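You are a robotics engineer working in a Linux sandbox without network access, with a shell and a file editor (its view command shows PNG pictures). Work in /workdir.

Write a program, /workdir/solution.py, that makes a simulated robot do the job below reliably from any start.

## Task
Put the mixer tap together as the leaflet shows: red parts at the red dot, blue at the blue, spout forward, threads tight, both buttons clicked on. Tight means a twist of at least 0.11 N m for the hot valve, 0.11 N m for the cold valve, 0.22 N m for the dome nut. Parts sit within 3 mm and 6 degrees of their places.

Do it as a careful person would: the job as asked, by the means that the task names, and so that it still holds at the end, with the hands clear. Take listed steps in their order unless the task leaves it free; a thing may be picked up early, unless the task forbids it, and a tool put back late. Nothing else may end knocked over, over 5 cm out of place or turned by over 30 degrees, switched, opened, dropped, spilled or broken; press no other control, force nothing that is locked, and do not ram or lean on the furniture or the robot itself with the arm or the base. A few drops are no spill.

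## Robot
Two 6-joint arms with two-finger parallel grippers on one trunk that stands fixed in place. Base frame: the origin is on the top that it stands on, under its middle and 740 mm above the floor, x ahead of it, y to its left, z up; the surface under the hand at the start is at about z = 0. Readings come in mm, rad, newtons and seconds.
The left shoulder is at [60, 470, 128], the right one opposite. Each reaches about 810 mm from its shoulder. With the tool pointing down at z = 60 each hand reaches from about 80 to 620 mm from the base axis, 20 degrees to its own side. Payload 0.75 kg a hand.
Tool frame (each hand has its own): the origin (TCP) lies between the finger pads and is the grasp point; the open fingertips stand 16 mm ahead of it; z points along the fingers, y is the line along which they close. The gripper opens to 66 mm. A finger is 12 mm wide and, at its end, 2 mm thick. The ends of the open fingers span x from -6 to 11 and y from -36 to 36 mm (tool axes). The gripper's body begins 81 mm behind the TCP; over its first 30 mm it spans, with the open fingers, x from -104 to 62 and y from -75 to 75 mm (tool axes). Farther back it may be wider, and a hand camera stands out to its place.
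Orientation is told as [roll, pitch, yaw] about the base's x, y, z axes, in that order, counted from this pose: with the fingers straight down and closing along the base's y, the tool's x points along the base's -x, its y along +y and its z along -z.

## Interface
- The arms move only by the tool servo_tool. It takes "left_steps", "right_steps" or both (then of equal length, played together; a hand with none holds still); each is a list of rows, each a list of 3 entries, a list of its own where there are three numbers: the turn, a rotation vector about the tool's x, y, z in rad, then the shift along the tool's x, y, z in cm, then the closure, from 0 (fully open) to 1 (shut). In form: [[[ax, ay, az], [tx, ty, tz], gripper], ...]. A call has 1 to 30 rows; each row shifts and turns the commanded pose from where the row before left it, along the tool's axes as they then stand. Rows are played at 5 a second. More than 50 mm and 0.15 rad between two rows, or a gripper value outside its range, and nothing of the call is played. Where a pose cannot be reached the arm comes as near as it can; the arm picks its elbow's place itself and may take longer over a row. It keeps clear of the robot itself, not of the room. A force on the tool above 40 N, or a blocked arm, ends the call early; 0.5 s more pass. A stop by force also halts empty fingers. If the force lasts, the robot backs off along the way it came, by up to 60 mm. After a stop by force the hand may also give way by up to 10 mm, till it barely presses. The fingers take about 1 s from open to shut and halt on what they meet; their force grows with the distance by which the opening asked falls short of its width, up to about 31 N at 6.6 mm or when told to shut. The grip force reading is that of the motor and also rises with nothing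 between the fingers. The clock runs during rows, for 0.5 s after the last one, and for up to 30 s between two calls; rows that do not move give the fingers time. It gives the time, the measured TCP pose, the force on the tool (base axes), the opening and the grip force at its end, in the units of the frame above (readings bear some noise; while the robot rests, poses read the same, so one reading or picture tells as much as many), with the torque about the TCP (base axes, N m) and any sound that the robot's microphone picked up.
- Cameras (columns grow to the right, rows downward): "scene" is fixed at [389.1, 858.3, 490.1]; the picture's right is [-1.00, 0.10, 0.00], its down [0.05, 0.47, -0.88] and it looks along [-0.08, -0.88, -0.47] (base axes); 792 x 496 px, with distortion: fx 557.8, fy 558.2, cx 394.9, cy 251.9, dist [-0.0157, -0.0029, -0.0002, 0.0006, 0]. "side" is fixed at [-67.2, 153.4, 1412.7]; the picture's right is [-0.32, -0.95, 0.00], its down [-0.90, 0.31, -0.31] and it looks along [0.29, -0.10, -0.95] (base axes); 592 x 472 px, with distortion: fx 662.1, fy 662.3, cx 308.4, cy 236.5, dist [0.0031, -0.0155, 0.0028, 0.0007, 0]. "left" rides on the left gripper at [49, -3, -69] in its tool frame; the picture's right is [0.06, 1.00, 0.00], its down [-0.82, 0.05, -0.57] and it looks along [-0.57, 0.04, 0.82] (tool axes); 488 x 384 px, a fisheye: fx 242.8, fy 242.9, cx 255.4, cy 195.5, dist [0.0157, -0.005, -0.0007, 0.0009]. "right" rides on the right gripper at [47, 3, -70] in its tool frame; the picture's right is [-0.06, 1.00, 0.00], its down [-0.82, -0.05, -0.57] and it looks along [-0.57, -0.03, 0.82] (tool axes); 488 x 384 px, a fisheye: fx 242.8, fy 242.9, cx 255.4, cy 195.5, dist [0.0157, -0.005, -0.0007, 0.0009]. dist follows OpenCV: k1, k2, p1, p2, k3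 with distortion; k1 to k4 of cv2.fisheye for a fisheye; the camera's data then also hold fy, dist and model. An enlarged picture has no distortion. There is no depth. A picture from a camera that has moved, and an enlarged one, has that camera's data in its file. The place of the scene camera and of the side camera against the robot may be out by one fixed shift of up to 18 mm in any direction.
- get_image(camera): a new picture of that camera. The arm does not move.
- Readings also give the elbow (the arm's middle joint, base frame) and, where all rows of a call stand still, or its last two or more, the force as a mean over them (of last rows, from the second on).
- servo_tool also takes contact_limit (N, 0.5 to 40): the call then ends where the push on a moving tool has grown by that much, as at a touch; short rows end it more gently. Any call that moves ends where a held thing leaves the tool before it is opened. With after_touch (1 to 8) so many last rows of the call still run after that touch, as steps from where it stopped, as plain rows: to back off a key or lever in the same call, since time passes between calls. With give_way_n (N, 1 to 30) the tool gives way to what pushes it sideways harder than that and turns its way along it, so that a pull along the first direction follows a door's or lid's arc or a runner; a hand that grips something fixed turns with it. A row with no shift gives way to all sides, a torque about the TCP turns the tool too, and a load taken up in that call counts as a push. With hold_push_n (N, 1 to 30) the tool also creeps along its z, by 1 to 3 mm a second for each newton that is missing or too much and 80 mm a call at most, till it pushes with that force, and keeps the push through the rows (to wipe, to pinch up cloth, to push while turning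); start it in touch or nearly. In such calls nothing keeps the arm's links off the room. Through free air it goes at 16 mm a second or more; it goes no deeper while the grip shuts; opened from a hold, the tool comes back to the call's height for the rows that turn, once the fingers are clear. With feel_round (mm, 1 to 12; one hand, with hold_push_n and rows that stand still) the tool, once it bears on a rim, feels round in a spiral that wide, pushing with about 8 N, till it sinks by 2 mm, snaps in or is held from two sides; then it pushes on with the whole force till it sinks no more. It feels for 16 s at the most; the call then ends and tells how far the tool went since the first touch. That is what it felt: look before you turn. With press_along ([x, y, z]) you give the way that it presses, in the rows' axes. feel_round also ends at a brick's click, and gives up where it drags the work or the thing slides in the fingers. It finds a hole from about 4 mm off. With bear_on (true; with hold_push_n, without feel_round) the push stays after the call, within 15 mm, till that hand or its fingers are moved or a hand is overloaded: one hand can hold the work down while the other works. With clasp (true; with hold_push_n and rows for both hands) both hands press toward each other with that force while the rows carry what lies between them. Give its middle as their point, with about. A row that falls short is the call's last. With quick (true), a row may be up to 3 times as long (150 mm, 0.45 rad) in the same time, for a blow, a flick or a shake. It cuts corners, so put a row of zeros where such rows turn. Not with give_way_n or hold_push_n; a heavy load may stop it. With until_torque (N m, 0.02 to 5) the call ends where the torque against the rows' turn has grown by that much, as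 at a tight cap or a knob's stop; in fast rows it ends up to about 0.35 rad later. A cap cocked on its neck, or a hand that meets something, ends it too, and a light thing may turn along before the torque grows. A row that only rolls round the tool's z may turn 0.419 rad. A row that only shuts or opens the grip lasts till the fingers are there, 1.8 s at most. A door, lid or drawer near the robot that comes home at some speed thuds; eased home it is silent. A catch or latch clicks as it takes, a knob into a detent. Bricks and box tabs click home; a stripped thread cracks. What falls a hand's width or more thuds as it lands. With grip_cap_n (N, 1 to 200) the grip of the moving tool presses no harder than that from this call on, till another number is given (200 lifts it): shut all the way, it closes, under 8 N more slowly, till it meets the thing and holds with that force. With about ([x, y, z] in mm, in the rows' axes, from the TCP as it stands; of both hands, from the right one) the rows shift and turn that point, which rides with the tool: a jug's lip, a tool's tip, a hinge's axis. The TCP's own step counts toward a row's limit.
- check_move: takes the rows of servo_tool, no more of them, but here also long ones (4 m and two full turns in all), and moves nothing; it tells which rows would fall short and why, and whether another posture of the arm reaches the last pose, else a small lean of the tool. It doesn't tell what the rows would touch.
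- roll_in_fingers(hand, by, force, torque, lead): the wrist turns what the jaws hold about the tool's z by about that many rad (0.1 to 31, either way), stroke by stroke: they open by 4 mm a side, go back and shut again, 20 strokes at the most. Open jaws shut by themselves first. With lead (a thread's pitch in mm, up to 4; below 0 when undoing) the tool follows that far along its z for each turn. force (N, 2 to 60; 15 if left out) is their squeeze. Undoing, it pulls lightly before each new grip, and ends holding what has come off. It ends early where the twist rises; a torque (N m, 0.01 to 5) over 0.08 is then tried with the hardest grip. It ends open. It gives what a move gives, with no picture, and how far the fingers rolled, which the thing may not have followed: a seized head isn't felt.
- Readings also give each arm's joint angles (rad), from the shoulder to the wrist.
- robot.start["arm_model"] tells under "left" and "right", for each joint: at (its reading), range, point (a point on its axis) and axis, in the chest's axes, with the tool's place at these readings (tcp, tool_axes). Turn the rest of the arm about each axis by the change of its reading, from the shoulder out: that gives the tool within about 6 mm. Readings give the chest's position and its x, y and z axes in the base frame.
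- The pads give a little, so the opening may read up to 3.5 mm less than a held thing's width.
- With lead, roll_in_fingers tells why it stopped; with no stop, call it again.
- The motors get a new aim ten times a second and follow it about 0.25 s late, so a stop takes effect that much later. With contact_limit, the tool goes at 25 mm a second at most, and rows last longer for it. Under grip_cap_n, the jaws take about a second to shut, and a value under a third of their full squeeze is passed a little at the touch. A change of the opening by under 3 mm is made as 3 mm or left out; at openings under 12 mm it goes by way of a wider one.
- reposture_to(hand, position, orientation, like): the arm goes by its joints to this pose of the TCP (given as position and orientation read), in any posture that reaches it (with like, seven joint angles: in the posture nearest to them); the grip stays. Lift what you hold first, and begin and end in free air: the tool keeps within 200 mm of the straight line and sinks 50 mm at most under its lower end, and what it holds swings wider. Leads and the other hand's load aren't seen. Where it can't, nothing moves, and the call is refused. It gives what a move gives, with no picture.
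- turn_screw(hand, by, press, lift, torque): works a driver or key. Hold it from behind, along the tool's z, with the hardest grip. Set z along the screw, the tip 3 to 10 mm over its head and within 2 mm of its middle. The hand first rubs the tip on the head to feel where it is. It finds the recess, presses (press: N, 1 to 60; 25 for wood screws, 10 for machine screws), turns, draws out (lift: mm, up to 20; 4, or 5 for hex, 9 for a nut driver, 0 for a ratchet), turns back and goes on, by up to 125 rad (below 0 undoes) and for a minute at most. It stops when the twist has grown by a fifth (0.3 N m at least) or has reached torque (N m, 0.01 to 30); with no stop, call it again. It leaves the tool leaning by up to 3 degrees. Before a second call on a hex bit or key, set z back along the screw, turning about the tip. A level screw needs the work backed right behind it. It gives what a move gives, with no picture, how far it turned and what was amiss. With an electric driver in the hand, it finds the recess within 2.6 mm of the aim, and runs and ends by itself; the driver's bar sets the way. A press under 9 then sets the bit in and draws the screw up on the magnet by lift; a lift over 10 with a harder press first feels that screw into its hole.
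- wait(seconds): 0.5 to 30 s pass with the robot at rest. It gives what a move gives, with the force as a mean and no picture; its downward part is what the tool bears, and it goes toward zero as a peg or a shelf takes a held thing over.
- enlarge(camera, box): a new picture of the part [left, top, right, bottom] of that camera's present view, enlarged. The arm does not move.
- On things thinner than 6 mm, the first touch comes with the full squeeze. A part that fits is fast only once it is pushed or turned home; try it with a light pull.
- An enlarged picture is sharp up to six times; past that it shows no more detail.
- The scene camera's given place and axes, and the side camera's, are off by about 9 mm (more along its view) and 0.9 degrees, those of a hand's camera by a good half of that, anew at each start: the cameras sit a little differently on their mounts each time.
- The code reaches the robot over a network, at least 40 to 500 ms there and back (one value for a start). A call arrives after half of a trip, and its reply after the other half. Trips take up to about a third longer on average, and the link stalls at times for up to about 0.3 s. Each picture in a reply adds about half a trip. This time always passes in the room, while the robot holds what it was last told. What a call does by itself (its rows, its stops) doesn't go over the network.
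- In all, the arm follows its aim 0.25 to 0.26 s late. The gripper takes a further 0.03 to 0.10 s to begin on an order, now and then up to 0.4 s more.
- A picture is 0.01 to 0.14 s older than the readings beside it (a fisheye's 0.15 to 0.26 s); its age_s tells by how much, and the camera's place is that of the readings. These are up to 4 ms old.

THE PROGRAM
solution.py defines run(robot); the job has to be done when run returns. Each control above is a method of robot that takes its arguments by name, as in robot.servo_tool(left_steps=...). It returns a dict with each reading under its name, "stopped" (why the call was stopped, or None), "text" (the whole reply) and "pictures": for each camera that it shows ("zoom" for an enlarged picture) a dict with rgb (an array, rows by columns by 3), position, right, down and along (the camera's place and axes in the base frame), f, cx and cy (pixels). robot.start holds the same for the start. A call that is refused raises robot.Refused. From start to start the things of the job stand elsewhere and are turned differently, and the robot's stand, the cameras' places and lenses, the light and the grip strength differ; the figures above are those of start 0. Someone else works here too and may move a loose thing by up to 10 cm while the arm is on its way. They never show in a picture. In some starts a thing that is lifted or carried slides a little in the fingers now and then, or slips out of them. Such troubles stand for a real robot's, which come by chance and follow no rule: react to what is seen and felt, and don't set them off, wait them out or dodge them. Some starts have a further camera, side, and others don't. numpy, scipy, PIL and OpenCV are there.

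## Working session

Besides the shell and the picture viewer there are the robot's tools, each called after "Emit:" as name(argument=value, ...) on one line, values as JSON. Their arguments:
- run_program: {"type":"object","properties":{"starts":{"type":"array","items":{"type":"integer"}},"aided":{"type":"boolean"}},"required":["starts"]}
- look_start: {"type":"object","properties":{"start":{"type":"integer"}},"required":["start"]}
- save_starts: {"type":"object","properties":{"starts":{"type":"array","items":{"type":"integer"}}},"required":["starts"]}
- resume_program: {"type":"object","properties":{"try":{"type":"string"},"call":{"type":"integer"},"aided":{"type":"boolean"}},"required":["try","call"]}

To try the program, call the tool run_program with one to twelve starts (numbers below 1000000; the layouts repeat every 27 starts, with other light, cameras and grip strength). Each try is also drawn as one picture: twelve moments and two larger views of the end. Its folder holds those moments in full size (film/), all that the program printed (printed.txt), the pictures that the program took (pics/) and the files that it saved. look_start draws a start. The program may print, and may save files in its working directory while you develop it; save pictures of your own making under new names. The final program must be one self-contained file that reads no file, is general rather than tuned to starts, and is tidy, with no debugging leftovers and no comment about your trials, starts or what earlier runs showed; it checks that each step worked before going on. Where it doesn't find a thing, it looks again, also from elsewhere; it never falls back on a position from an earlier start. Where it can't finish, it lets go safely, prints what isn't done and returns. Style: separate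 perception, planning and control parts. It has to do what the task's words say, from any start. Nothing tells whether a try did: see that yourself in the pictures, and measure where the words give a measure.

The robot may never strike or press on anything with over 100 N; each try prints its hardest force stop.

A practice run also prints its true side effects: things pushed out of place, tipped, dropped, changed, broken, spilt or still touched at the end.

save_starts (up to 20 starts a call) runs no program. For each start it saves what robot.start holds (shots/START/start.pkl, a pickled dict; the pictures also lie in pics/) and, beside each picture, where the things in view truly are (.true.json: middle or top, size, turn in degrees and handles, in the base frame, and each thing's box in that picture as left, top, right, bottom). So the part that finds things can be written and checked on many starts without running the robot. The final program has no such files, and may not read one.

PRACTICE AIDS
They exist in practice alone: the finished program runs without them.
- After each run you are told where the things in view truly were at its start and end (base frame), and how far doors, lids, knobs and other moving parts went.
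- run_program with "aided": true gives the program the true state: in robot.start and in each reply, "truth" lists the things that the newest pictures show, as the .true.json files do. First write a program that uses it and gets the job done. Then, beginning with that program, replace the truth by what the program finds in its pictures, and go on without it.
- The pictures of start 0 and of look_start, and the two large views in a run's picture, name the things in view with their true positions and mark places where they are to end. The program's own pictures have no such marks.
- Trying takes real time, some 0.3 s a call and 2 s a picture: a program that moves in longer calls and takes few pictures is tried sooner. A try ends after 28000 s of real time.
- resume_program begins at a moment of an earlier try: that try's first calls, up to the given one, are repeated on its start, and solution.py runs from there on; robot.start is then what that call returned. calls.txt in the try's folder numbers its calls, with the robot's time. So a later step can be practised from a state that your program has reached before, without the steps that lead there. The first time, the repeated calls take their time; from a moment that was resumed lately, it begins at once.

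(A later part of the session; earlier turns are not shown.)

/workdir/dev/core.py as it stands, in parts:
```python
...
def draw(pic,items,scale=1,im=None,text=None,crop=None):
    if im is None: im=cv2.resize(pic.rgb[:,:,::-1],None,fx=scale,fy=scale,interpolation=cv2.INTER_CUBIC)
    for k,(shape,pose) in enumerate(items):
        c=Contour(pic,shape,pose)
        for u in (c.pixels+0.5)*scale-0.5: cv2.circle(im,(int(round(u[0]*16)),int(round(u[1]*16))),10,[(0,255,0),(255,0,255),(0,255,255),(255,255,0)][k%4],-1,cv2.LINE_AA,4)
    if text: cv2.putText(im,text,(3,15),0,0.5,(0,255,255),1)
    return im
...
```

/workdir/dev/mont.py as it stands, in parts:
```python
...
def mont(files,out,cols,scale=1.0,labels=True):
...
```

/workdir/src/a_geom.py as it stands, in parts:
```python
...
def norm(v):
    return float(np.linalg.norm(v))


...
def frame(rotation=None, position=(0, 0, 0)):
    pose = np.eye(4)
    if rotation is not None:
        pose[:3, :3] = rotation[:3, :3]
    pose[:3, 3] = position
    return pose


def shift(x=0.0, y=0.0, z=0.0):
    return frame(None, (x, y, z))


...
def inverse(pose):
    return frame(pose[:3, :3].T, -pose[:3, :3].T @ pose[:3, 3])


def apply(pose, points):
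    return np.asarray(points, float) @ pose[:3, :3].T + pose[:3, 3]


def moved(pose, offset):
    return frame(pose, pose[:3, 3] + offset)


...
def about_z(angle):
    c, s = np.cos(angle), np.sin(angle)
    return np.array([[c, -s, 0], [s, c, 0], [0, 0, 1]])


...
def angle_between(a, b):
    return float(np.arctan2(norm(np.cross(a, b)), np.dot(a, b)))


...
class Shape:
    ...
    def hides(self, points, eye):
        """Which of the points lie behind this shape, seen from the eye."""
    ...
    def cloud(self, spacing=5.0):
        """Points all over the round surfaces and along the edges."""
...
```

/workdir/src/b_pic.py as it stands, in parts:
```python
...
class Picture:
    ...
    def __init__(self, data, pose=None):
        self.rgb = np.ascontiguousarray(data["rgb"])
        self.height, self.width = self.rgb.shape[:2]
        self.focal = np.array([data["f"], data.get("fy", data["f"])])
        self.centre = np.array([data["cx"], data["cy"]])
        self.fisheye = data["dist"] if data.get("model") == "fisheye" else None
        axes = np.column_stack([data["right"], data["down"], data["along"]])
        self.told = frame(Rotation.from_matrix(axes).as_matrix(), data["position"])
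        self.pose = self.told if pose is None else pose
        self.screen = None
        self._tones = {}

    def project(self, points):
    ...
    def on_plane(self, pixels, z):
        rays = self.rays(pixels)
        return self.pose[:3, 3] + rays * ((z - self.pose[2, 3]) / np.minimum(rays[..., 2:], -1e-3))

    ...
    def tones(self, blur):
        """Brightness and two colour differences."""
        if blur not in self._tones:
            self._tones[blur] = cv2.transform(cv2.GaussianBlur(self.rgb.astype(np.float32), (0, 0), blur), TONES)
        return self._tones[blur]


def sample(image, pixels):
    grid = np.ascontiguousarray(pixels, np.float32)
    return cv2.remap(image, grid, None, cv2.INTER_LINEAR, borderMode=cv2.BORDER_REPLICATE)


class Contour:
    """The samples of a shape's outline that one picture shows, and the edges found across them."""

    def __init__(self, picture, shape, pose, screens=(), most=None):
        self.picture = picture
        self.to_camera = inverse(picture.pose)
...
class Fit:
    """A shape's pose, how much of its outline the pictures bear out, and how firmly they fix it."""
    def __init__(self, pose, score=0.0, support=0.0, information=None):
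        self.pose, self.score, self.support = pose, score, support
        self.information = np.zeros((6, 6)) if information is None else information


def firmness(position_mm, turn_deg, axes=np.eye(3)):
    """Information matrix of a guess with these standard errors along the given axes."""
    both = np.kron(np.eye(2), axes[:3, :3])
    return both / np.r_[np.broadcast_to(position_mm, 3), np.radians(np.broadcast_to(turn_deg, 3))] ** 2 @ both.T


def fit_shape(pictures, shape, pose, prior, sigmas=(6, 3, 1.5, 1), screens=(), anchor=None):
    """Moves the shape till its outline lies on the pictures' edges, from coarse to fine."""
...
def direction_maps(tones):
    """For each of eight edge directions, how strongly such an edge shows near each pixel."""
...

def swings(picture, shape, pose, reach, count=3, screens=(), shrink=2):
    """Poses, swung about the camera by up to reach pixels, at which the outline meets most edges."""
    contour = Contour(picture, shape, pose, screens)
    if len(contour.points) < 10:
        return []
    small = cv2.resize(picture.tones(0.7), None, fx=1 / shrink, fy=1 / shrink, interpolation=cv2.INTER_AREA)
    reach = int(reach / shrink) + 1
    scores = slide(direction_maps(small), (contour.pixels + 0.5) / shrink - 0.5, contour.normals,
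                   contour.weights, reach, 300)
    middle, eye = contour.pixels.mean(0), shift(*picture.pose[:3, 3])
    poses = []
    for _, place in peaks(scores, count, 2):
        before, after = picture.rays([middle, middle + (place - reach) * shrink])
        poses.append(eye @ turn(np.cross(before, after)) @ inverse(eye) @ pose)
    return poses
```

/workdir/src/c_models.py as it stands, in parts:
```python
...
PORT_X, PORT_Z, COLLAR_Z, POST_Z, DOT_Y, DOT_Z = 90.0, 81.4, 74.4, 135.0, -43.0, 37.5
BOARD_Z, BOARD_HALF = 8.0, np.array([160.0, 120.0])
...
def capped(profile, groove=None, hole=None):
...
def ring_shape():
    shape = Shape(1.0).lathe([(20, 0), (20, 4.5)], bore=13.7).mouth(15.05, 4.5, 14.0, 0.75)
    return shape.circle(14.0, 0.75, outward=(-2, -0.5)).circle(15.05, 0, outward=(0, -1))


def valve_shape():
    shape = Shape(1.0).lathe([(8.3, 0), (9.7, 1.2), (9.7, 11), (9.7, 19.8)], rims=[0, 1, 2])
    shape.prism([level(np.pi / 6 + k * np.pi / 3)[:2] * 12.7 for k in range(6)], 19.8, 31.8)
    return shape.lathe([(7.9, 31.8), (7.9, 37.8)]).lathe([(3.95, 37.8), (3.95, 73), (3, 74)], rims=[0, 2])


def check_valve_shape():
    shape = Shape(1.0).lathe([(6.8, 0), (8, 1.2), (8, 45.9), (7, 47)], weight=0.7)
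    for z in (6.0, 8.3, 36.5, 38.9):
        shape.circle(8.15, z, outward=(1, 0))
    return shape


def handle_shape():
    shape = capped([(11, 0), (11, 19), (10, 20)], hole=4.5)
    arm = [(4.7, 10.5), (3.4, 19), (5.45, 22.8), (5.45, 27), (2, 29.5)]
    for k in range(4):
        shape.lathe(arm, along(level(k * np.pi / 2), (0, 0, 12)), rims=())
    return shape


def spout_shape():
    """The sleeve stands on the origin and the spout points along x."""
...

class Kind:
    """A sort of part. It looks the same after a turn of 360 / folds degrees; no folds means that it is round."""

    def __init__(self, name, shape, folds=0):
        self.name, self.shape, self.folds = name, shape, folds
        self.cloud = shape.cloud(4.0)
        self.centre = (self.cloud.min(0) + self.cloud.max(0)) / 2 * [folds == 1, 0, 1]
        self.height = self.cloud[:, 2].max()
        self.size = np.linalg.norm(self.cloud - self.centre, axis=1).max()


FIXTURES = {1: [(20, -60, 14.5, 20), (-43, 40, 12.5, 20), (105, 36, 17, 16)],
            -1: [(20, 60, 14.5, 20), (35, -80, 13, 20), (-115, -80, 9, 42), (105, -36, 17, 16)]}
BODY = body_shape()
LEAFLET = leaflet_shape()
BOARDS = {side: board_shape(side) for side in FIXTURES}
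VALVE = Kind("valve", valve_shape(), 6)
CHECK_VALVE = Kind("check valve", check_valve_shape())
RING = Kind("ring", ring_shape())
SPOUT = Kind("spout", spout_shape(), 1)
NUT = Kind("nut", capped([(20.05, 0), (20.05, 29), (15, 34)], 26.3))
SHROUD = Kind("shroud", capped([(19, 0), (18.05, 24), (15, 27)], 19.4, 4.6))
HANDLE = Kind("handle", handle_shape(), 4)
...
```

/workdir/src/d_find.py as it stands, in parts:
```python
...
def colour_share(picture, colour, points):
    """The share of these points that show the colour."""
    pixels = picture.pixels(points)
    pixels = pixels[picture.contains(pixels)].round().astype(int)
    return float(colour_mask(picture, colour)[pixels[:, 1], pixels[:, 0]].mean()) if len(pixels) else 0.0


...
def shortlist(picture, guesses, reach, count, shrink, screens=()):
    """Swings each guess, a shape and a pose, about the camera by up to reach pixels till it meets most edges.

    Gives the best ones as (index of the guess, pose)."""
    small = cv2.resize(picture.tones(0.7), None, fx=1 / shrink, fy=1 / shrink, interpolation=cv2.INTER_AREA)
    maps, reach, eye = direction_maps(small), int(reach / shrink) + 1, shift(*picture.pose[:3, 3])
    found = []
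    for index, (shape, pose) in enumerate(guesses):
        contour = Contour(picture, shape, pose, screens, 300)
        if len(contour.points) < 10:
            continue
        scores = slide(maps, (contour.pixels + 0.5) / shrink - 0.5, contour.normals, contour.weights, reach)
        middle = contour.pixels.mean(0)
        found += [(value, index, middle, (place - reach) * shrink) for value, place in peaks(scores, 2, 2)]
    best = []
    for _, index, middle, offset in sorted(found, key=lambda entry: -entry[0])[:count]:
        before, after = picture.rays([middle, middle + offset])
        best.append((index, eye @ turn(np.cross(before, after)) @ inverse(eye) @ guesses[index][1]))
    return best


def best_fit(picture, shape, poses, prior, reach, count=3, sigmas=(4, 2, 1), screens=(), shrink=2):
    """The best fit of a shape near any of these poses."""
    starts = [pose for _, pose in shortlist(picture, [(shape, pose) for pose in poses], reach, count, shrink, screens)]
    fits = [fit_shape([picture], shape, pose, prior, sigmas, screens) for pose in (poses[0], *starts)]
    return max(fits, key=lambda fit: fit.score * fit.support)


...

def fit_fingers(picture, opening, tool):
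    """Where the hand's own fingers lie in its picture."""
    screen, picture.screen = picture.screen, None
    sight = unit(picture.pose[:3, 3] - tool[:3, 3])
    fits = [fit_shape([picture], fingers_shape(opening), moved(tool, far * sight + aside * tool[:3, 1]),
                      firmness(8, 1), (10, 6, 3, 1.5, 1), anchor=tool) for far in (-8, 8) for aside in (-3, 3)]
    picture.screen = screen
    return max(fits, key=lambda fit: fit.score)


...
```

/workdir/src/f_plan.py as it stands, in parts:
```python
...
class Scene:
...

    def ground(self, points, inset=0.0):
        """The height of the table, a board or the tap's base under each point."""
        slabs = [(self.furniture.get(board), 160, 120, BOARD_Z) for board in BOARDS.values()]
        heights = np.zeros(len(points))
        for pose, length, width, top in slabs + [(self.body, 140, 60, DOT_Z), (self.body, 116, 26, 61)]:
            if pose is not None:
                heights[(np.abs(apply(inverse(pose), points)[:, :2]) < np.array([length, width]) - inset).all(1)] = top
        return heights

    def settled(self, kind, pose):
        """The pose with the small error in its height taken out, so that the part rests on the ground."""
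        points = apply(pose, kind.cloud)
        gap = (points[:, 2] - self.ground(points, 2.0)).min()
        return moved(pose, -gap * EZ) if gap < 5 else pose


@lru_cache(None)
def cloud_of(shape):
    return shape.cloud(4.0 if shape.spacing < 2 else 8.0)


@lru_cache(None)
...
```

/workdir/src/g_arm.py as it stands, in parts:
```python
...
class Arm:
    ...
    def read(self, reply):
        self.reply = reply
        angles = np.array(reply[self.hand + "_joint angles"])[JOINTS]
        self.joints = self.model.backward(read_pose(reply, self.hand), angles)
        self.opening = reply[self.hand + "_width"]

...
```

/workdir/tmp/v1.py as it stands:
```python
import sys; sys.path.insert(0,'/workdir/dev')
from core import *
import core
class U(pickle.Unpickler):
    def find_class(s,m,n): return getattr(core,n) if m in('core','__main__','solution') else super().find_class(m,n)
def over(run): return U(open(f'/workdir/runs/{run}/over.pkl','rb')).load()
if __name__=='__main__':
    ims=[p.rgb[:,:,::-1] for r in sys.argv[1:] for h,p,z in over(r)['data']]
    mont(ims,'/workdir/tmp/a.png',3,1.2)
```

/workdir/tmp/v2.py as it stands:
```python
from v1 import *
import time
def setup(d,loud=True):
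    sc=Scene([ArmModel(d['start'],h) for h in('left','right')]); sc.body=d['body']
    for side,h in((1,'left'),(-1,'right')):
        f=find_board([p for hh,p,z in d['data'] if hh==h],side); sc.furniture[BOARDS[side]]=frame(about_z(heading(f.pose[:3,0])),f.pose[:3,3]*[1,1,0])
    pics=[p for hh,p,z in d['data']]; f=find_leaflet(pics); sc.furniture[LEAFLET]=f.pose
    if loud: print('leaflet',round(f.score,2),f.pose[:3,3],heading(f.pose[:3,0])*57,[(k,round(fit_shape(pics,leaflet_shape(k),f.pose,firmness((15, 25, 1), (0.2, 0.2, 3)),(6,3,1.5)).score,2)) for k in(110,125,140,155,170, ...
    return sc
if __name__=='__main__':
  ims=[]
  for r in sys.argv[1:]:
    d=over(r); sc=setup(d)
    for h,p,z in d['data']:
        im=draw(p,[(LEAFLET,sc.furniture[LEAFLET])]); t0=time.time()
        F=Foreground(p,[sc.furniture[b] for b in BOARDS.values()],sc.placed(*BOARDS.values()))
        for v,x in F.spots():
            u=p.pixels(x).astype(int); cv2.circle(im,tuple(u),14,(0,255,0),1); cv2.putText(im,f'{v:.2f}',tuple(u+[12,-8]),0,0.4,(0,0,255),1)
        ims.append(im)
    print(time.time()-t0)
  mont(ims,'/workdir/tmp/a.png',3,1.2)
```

View /workdir/tmp/a.png

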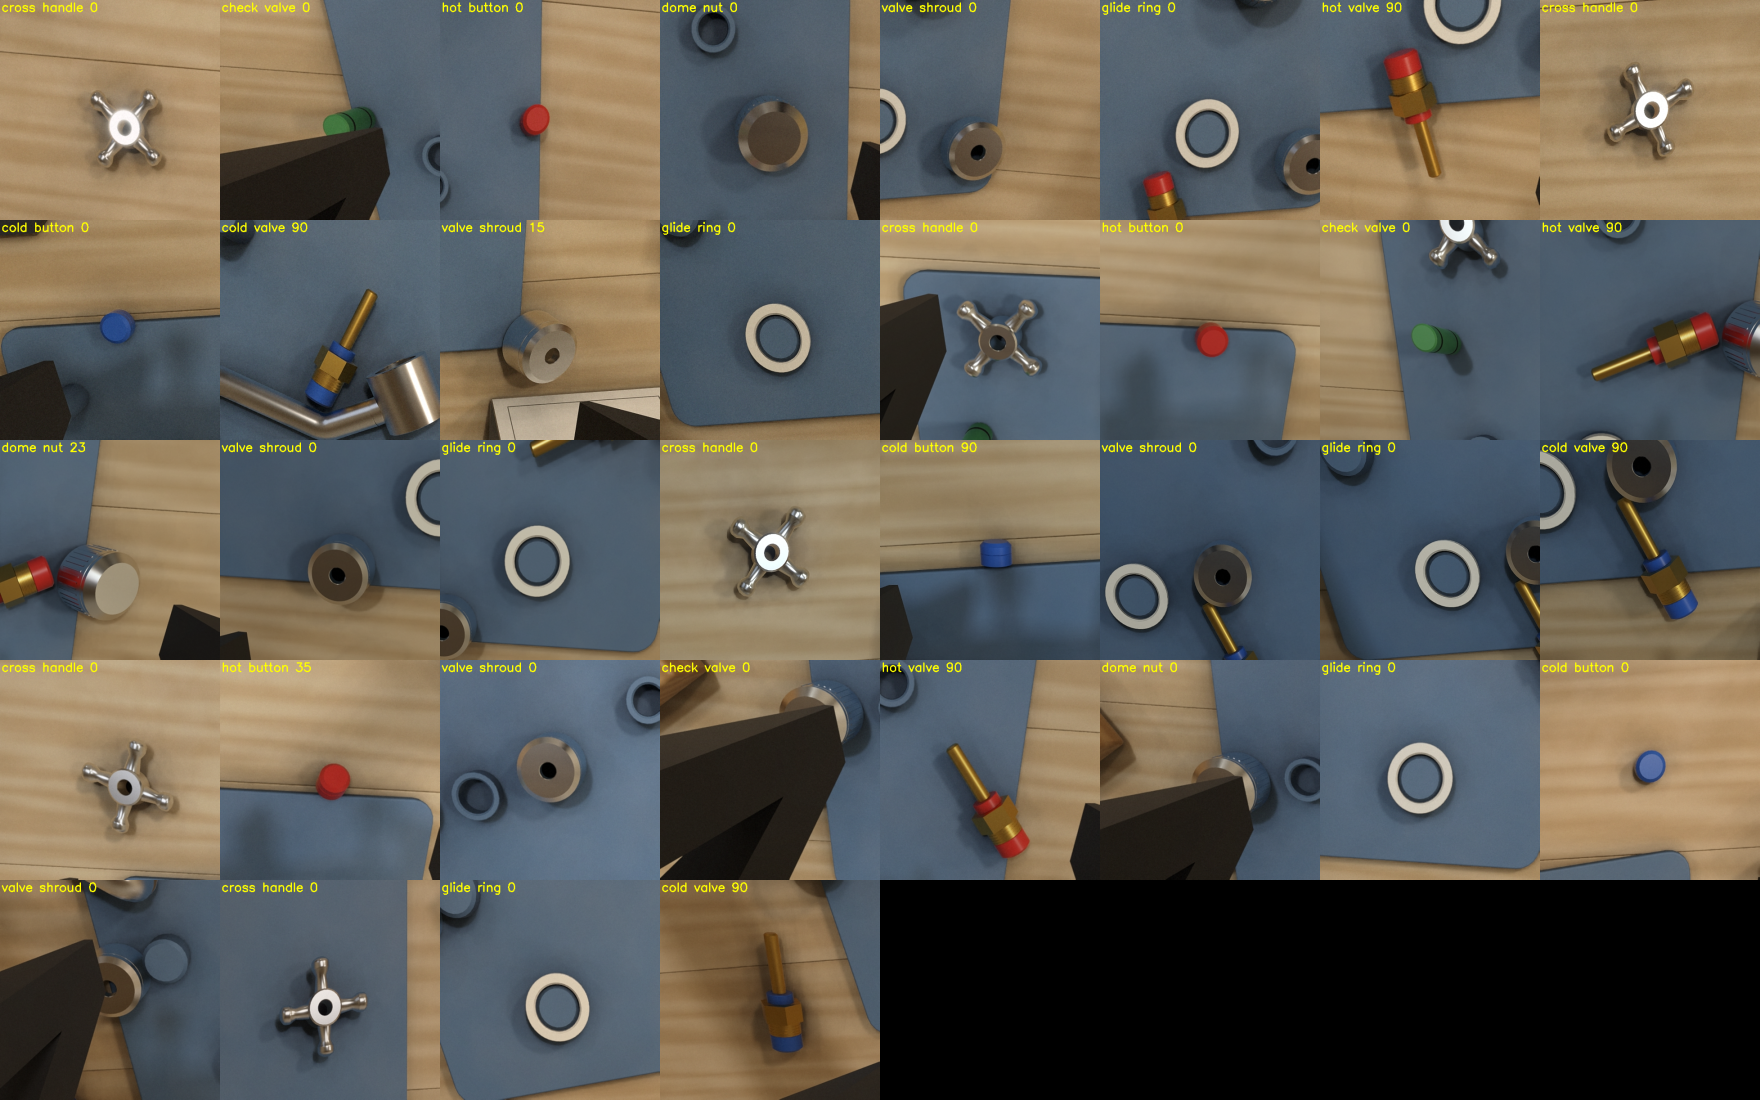

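```bash
cd /workdir && python - <<'EOF'
import re
p='src/b_pic.py'; s=open(p).read()
s=s[:s.index('def swings(')].rstrip()+'\n'
s=s.replace("""        self._tones = {}
""","""        self._tones, self._directions = {}, {}
""")
s=s.replace("""        return self._tones[blur]

""","""        return self._tones[blur]

    def directions(self, shrink):
        if shrink not in self._directions:
            small = cv2.resize(self.tones(0.7), None, fx=1 / shrink, fy=1 / shrink, interpolation=cv2.INTER_AREA)
            self._directions[shrink] = direction_maps(small)
        return self._directions[shrink]

    def scale(self, point):
        \"\"\"Pixels a millimetre at this point.\"\"\"
        return self.focal[0] / norm(point - self.pose[:3, 3])

""",1)
open(p,'w').write(s)

p='src/c_models.py'; s=open(p).read()
a=s.index('class Kind:'); b=s.index('FIXTURES = ')
s=s[:a]+'''class Kind:
    """A sort of part. It looks the same after a turn of 360 / folds degrees; no folds means that it is round.

    Its stances are the ways in which it can lie, each a turn and the number of headings to try it in.
    Paint is the least share of it that shows its colour."""

    def __init__(self, name, shape, stances, folds=0, paint=0.0):
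        self.name, self.shape, self.folds, self.paint = name, shape, folds, paint
        self.cloud = shape.cloud(4.0)
        self.centre = (self.cloud.min(0) + self.cloud.max(0)) / 2 * [folds == 1, 0, 1]
        self.size = np.linalg.norm(self.cloud - self.centre, axis=1).max()
        self.rests = [self.resting(about_z(2 * np.pi * k / count) @ rot(vector))
                      for vector, count in stances for k in range(count)]

    def resting(self, rotation):
        """The pose with this turn, its middle over the origin and its lowest point at height zero."""
        return frame(rotation, np.r_[-(rotation @ self.centre)[:2], -(self.cloud @ rotation[2]).min()])


UPRIGHT, LEANING, LYING, UPTURNED = (0, 0, 0), (0, 0.33, 0), (0, np.pi / 2, 0), (0, np.pi, 0)
CAP_STANCES = [(UPRIGHT, 1), (LEANING, 8), (LYING, 16), (UPTURNED, 1)]
'''+s[b:]
a=s.index('VALVE = Kind(')
s=s[:a]+'''VALVE = Kind("valve", valve_shape(), [(UPRIGHT, 5), (LYING, 24)], 6, 0.08)
CHECK_VALVE = Kind("check valve", check_valve_shape(), [(UPRIGHT, 1), (LYING, 24)], paint=0.3)
RING = Kind("ring", ring_shape(), [(UPRIGHT, 1), (LEANING, 8)])
SPOUT = Kind("spout", spout_shape(), [(UPRIGHT, 36), ((0, 0.26, 0), 36), ((1.5, 0, 0), 36), ((-1.5, 0, 0), 36)], 1)
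NUT = Kind("nut", capped([(20.05, 0), (20.05, 29), (15, 34)], 26.3), CAP_STANCES)
SHROUD = Kind("shroud", capped([(19, 0), (18.05, 24), (15, 27)], 19.4, 4.6), CAP_STANCES)
HANDLE = Kind("handle", handle_shape(), [(UPRIGHT, 7), (UPTURNED, 7)], 4)
BUTTON = Kind("button", capped([(9, 0), (9, 10.9), (7, 12.9)], 6.0), CAP_STANCES, paint=0.45)
'''
open(p,'w').write(s)

p='src/d_find.py'; s=open(p).read()
s=s.replace("""    small = cv2.resize(picture.tones(0.7), None, fx=1 / shrink, fy=1 / shrink, interpolation=cv2.INTER_AREA)
    maps, reach, eye = direction_maps(small), int(reach / shrink) + 1, shift(*picture.pose[:3, 3])
""","""    maps, reach, eye = picture.directions(shrink), int(reach / shrink) + 1, shift(*picture.pose[:3, 3])
""")
s=s.replace("""def fit_fingers(""",'''def painted(picture, kind, colour, pose):
    """Whether a part at this pose shows the colour that it should have."""
    points = apply(pose, kind.cloud * [0.7, 0.7, 0.9] + kind.centre * 0.1)
    points = points[~picture.screen.hides(points, picture.pose[:3, 3])]
    return colour is None or colour_share(picture, colour, points) > kind.paint


def find_part(picture, kind, colour, point, reach, settle, screens=()):
    """The best fit of such a part lying within reach mm of the point; settle lets a pose down on the ground."""
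    scale, eye = picture.scale(point), picture.pose[:3, 3]

    def behind(pose, middle):
        for _ in range(2):
            centre = apply(pose, kind.centre)
            pose = settle(kind, moved(pose, eye + (middle - eye) * (centre[2] - eye[2]) / (middle[2] - eye[2]) - centre))
        return pose

    poses = [behind(rest, point) for rest in kind.rests]
    fits = [Fit(poses[0])]
    for index, swung in shortlist(picture, [(kind.shape, pose) for pose in poses], reach * scale, 6,
                                  max(1, round(scale)), screens):
        pose = behind(poses[index], apply(swung, kind.centre))
        if painted(picture, kind, colour, pose):
            fits.append(fit_shape([picture], kind.shape, pose, firmness((10, 10, 2), (6, 6, 15)),
                                  np.maximum(np.array([2, 1, 0.5, 0.3]) * scale, 1), screens))
    return max(fits, key=lambda fit: fit.merit)


def fit_fingers(''')
s=s.replace("key=lambda fit: fit.score * fit.support","key=lambda fit: fit.merit")
open(p,'w').write(s)

p='src/b_pic.py'; s=open(p).read()
s=s.replace("""        self.information = np.zeros((6, 6)) if information is None else information
""","""        self.information = np.zeros((6, 6)) if information is None else information
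        self.merit = score * support
""")
open(p,'w').write(s)

p='src/f_plan.py'; s=open(p).read()
a=s.index('    def ground('); b=s.index('@lru_cache(None)\ndef cloud_of')
s=s[:a]+'''    def ground(self, points, inset=0.0):
        """The height of the table, a mat, a ring's stand or the tap's base under each point."""
        slabs = [(self.furniture.get(board), *BOARD_HALF, BOARD_Z) for board in BOARDS.values()]
        heights = np.zeros(len(points))
        for pose, length, width, top in slabs + [(self.body, 140, 60, DOT_Z), (self.body, 116, 26, 61)]:
            if pose is not None:
                heights[(np.abs(apply(inverse(pose), points)[:, :2]) < np.array([length, width]) - inset).all(1)] = top
        for side, board in BOARDS.items():
            x, y, radius, top = FIXTURES[side][-1]
            if board in self.furniture:
                heights[np.linalg.norm((points - apply(self.furniture[board], (x, y, 0)))[:, :2], axis=1) < radius - inset] = top
        return heights

    def settle(self, kind, pose, most=np.inf):
        """The pose let down or raised till the part rests on the ground, unless it is too far above it."""
        points = apply(pose, kind.cloud)
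        gap = (points[:, 2] - self.ground(points, 2.0)).min()
        return moved(pose, -gap * EZ) if gap < most else pose


'''+s[b:]
open(p,'w').write(s)
EOF
cd tmp && cat > v4.py <<'EOF'
from v2 import *
SORTS=[(VALVE,'red'),(VALVE,'blue'),(CHECK_VALVE,'green'),(RING,None),(NUT,None),(SHROUD,None),(HANDLE,None),(BUTTON,'red'),(BUTTON,'blue')]
ims=[]
for r in sys.argv[1:]:
    d=over(r); sc=setup(d,False)
    for h,p,zs in d['data']:
        for t,z in zs:
            z._directions={}
            t0=time.time(); pt=z.on_plane(np.array([244.,244.]),20.0)
            fs=sorted([(find_part(z,k,c,pt,28,sc.settle),k,c) for k,c in SORTS],key=lambda x:-x[0].merit)
            f,k,c=fs[0]; e=apply(f.pose,k.centre)-t['centre']-d['off']
            print(f"{t['name']:13s} t{t['tilt']:3d} -> tilt {angle_between(f.pose[:3,2],EZ)*57:3.0f} err {e.round(0)} ",' | '.join(f"{k.name[:5]} {f.score:.2f} {f.support:.0f}" for f,k,c in fs[:3]),f'{time.time()-t0:.1f}s')
            ims.append(draw(z,[(k.shape,f.pose)],text=k.name))
mont(ims,'/workdir/tmp/a.png',8,0.45)
EOF
python v4.py 024_start0 024_start5 024_start15
```

```text
Traceback (most recent call last):
  File "/workdir/tmp/v4.py", line 5, in <module>
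    d=over(r); sc=setup(d,False)
                  ~~~~~^^^^^^^^^
  File "/workdir/tmp/v2.py", line 6, in setup
    f=find_board([p for hh,p,z in d['data'] if hh==h],side); sc.furniture[BOARDS[side]]=frame(about_z(heading(f.pose[:3,0])),f.pose[:3,3]*[1,1,0])
  File "/workdir/src/d_find.py", line 127, in find_board
    fits = [best_fit(picture, BOARDS[side], [pose], prior, 20, 2, (6, 3, 1.5, 1)) for pose in poses]
            ~~~~~~~~^^^^^^^^^^^^^^^^^^^^^^^^^^^^^^^^^^^^^^^^^^^^^^^^^^^^^^^^^^^^^
  File "/workdir/src/d_find.py", line 50, in best_fit
    starts = [pose for _, pose in shortlist(picture, [(shape, pose) for pose in poses], reach, count, shrink, screens)]
                                  ~~~~~~~~~^^^^^^^^^^^^^^^^^^^^^^^^^^^^^^^^^^^^^^^^^^^^^^^^^^^^^^^^^^^^^^^^^^^^^^^^^^^
  File "/workdir/src/d_find.py", line 32, in shortlist
    maps, reach, eye = picture.directions(shrink), int(reach / shrink) + 1, shift(*picture.pose[:3, 3])
                       ~~~~~~~~~~~~~~~~~~^^^^^^^^
  File "/workdir/src/b_pic.py", line 64, in directions
    if shrink not in self._directions:
                     ^^^^^^^^^^^^^^^^
AttributeError: 'Picture' object has no attribute '_directions'. Did you mean: 'directions'?
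```

```bash
cd /workdir/tmp && sed -i "s/^def over(run): return U(open(f'\/workdir\/runs\/{run}\/over.pkl','rb')).load()/def over(run):\n    d=U(open(f'\/workdir\/runs\/{run}\/over.pkl','rb')).load()\n    for h,p,zs in d['data']:\n        for q in [p]+[z for t,z in zs]: q._directions={}\n    return d/" v1.py && python v4.py 024_start0 024_start5 024_start15
```

```text
cross handle  t  0 -> tilt   0 err [2. 4. 1.]  handl 0.55 190 | shrou 0.23 58 | ring 0.15 62 1.1s
check valve   t  0 -> tilt   0 err [ 1.  2. -1.]  check 0.73 98 | shrou 0.39 96 | nut 0.34 61 1.1s
hot button    t  0 -> tilt   1 err [ 3.  3. -1.]  butto 0.82 117 | handl 0.17 59 | valve 0.22 46 1.2s
dome nut      t  0 -> tilt   0 err [ 3.  1. -0.]  nut 0.79 261 | shrou 0.36 130 | ring 0.29 102 1.1s
valve shroud  t  0 -> tilt   1 err [ 3.  1. -0.]  shrou 0.72 252 | ring 0.25 106 | nut 0.31 86 1.1s
glide ring    t  0 -> tilt   4 err [ 3.  0. -1.]  ring 0.88 384 | shrou 0.94 140 | nut 0.39 129 1.1s
hot valve     t 90 -> tilt  90 err [ 2. -0.  1.]  valve 0.63 200 | shrou 0.54 131 | butto 0.57 56 1.3s
cross handle  t  0 -> tilt   0 err [-0.  2.  2.]  handl 0.62 213 | shrou 0.28 70 | ring 0.19 76 1.2s
cold button   t  0 -> tilt   0 err [-1.  1. -1.]  butto 0.80 116 | shrou 0.45 109 | nut 0.34 72 1.3s
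cold valve    t 90 -> tilt  90 err [-1.  1.  2.]  valve 0.85 278 | nut 0.35 73 | shrou 0.31 76 1.3s
valve shroud  t 15 -> tilt  15 err [ 0. -0.  0.]  shrou 0.71 244 | nut 0.34 102 | ring 0.24 95 1.2s
glide ring    t  0 -> tilt   3 err [-1.  0.  3.]  ring 0.81 337 | shrou 0.72 115 | nut 0.44 143 1.2s
cross handle  t  0 -> tilt   0 err [ 2.  1. -0.]  handl 0.69 242 | shrou 0.33 74 | ring 0.24 93 1.2s
hot button    t  0 -> tilt   1 err [ 3.  1. -1.]  butto 0.83 121 | shrou 0.37 89 | nut 0.27 68 1.2s
check valve   t  0 -> tilt   0 err [ 2. -1. -1.]  check 0.80 163 | shrou 0.33 81 | nut 0.27 62 1.1s
hot valve     t 90 -> tilt  90 err [3. 1. 1.]  valve 0.50 156 | shrou 0.36 87 | nut 0.25 60 1.3s
dome nut      t 23 -> tilt  22 err [3. 0. 0.]  nut 0.73 238 | shrou 0.45 98 | butto 0.46 48 1.3s
valve shroud  t  0 -> tilt   0 err [ 3. -1. -0.]  shrou 0.76 272 | ring 0.29 123 | nut 0.31 104 1.2s
glide ring    t  0 -> tilt   8 err [ 3. -1.  4.]  ring 0.88 386 | shrou 0.97 142 | nut 0.53 93 1.2s
cross handle  t  0 -> tilt   0 err [2. 1. 2.]  handl 0.66 226 | shrou 0.29 66 | nut 0.25 58 1.3s
cold button   t 90 -> tilt  90 err [ 2.  0. -1.]  butto 0.71 75 | valve 0.23 73 | shrou 0.28 60 1.3s
valve shroud  t  0 -> tilt   6 err [ 4.  1. -0.]  shrou 0.87 313 | nut 0.45 78 | ring 0.28 123 1.2s
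glide ring    t  0 -> tilt   0 err [1. 2. 4.]  ring 0.86 350 | nut 0.47 142 | shrou 0.40 141 1.2s
cold valve    t 90 -> tilt  90 err [3. 2. 2.]  valve 0.48 159 | nut 0.37 89 | shrou 0.32 80 1.1s
cross handle  t  0 -> tilt   0 err [2. 3. 0.]  handl 0.63 219 | shrou 0.21 53 | ring 0.15 66 1.2s
hot button    t 35 -> tilt 168 err [ 2.  3. -2.]  butto 0.69 71 | nut 0.40 94 | shrou 0.35 84 1.3s
valve shroud  t  0 -> tilt   0 err [ 1.  2. -1.]  shrou 0.74 264 | ring 0.26 114 | nut 0.28 94 1.2s
check valve   t  0 -> tilt   0 err [-13.  -2.  13.]  valve 0.00 0 | valve 0.00 0 | check 0.00 0 0.2s
hot valve     t 90 -> tilt  90 err [2. 2. 0.]  valve 0.80 262 | shrou 0.56 132 | nut 0.31 73 1.3s
dome nut      t  0 -> tilt   0 err [ 1.  2. -0.]  nut 0.73 142 | ring 0.55 96 | shrou 0.41 68 0.9s
glide ring    t  0 -> tilt   3 err [ 2.  1. -1.]  ring 0.85 372 | nut 0.38 126 | shrou 0.29 104 1.2s
cold button   t  0 -> tilt   7 err [-1.  1.  2.]  butto 0.93 131 | shrou 0.17 42 | handl 0.14 46 1.2s
valve shroud  t  0 -> tilt   0 err [-2. -0. -1.]  shrou 0.72 182 | ring 0.41 116 | nut 0.41 89 0.9s
cross handle  t  0 -> tilt   1 err [-2. -0.  0.]  handl 0.68 234 | ring 0.19 79 | shrou 0.21 54 1.1s
glide ring    t  0 -> tilt   4 err [-1. -0. -1.]  ring 0.83 368 | shrou 0.85 127 | nut 0.47 140 1.2s
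cold valve    t 90 -> tilt  89 err [-2. -0. -0.]  valve 0.76 249 | ring 0.19 67 | shrou 0.19 66 1.3s
```

```bash
cd /workdir/tmp && cat > v5.py <<'EOF'
from v2 import *
ims=[]
for r in ['024_start0','024_start5','024_start15']:
    d=over(r); sc=setup(d,False)
    for h,p,zs in d['data']:
        for t,z in zs:
            if t['name'] not in('hot valve','cold valve') and not('button' in t['name'] and t['tilt']): continue
            k=VALVE if 'valve' in t['name'] else BUTTON
            pt=z.on_plane(np.array([244.,244.]),20.0)
            f=find_part(z,k,'red' if 'hot' in t['name'] else 'blue',pt,28,sc.settle)
            ims.append(draw(z,[(k.shape,f.pose)],text=f'{f.score:.2f}'))
mont(ims,'/workdir/tmp/a.png',4,0.9)
EOF
python v5.py
```

```text
(no output)
```

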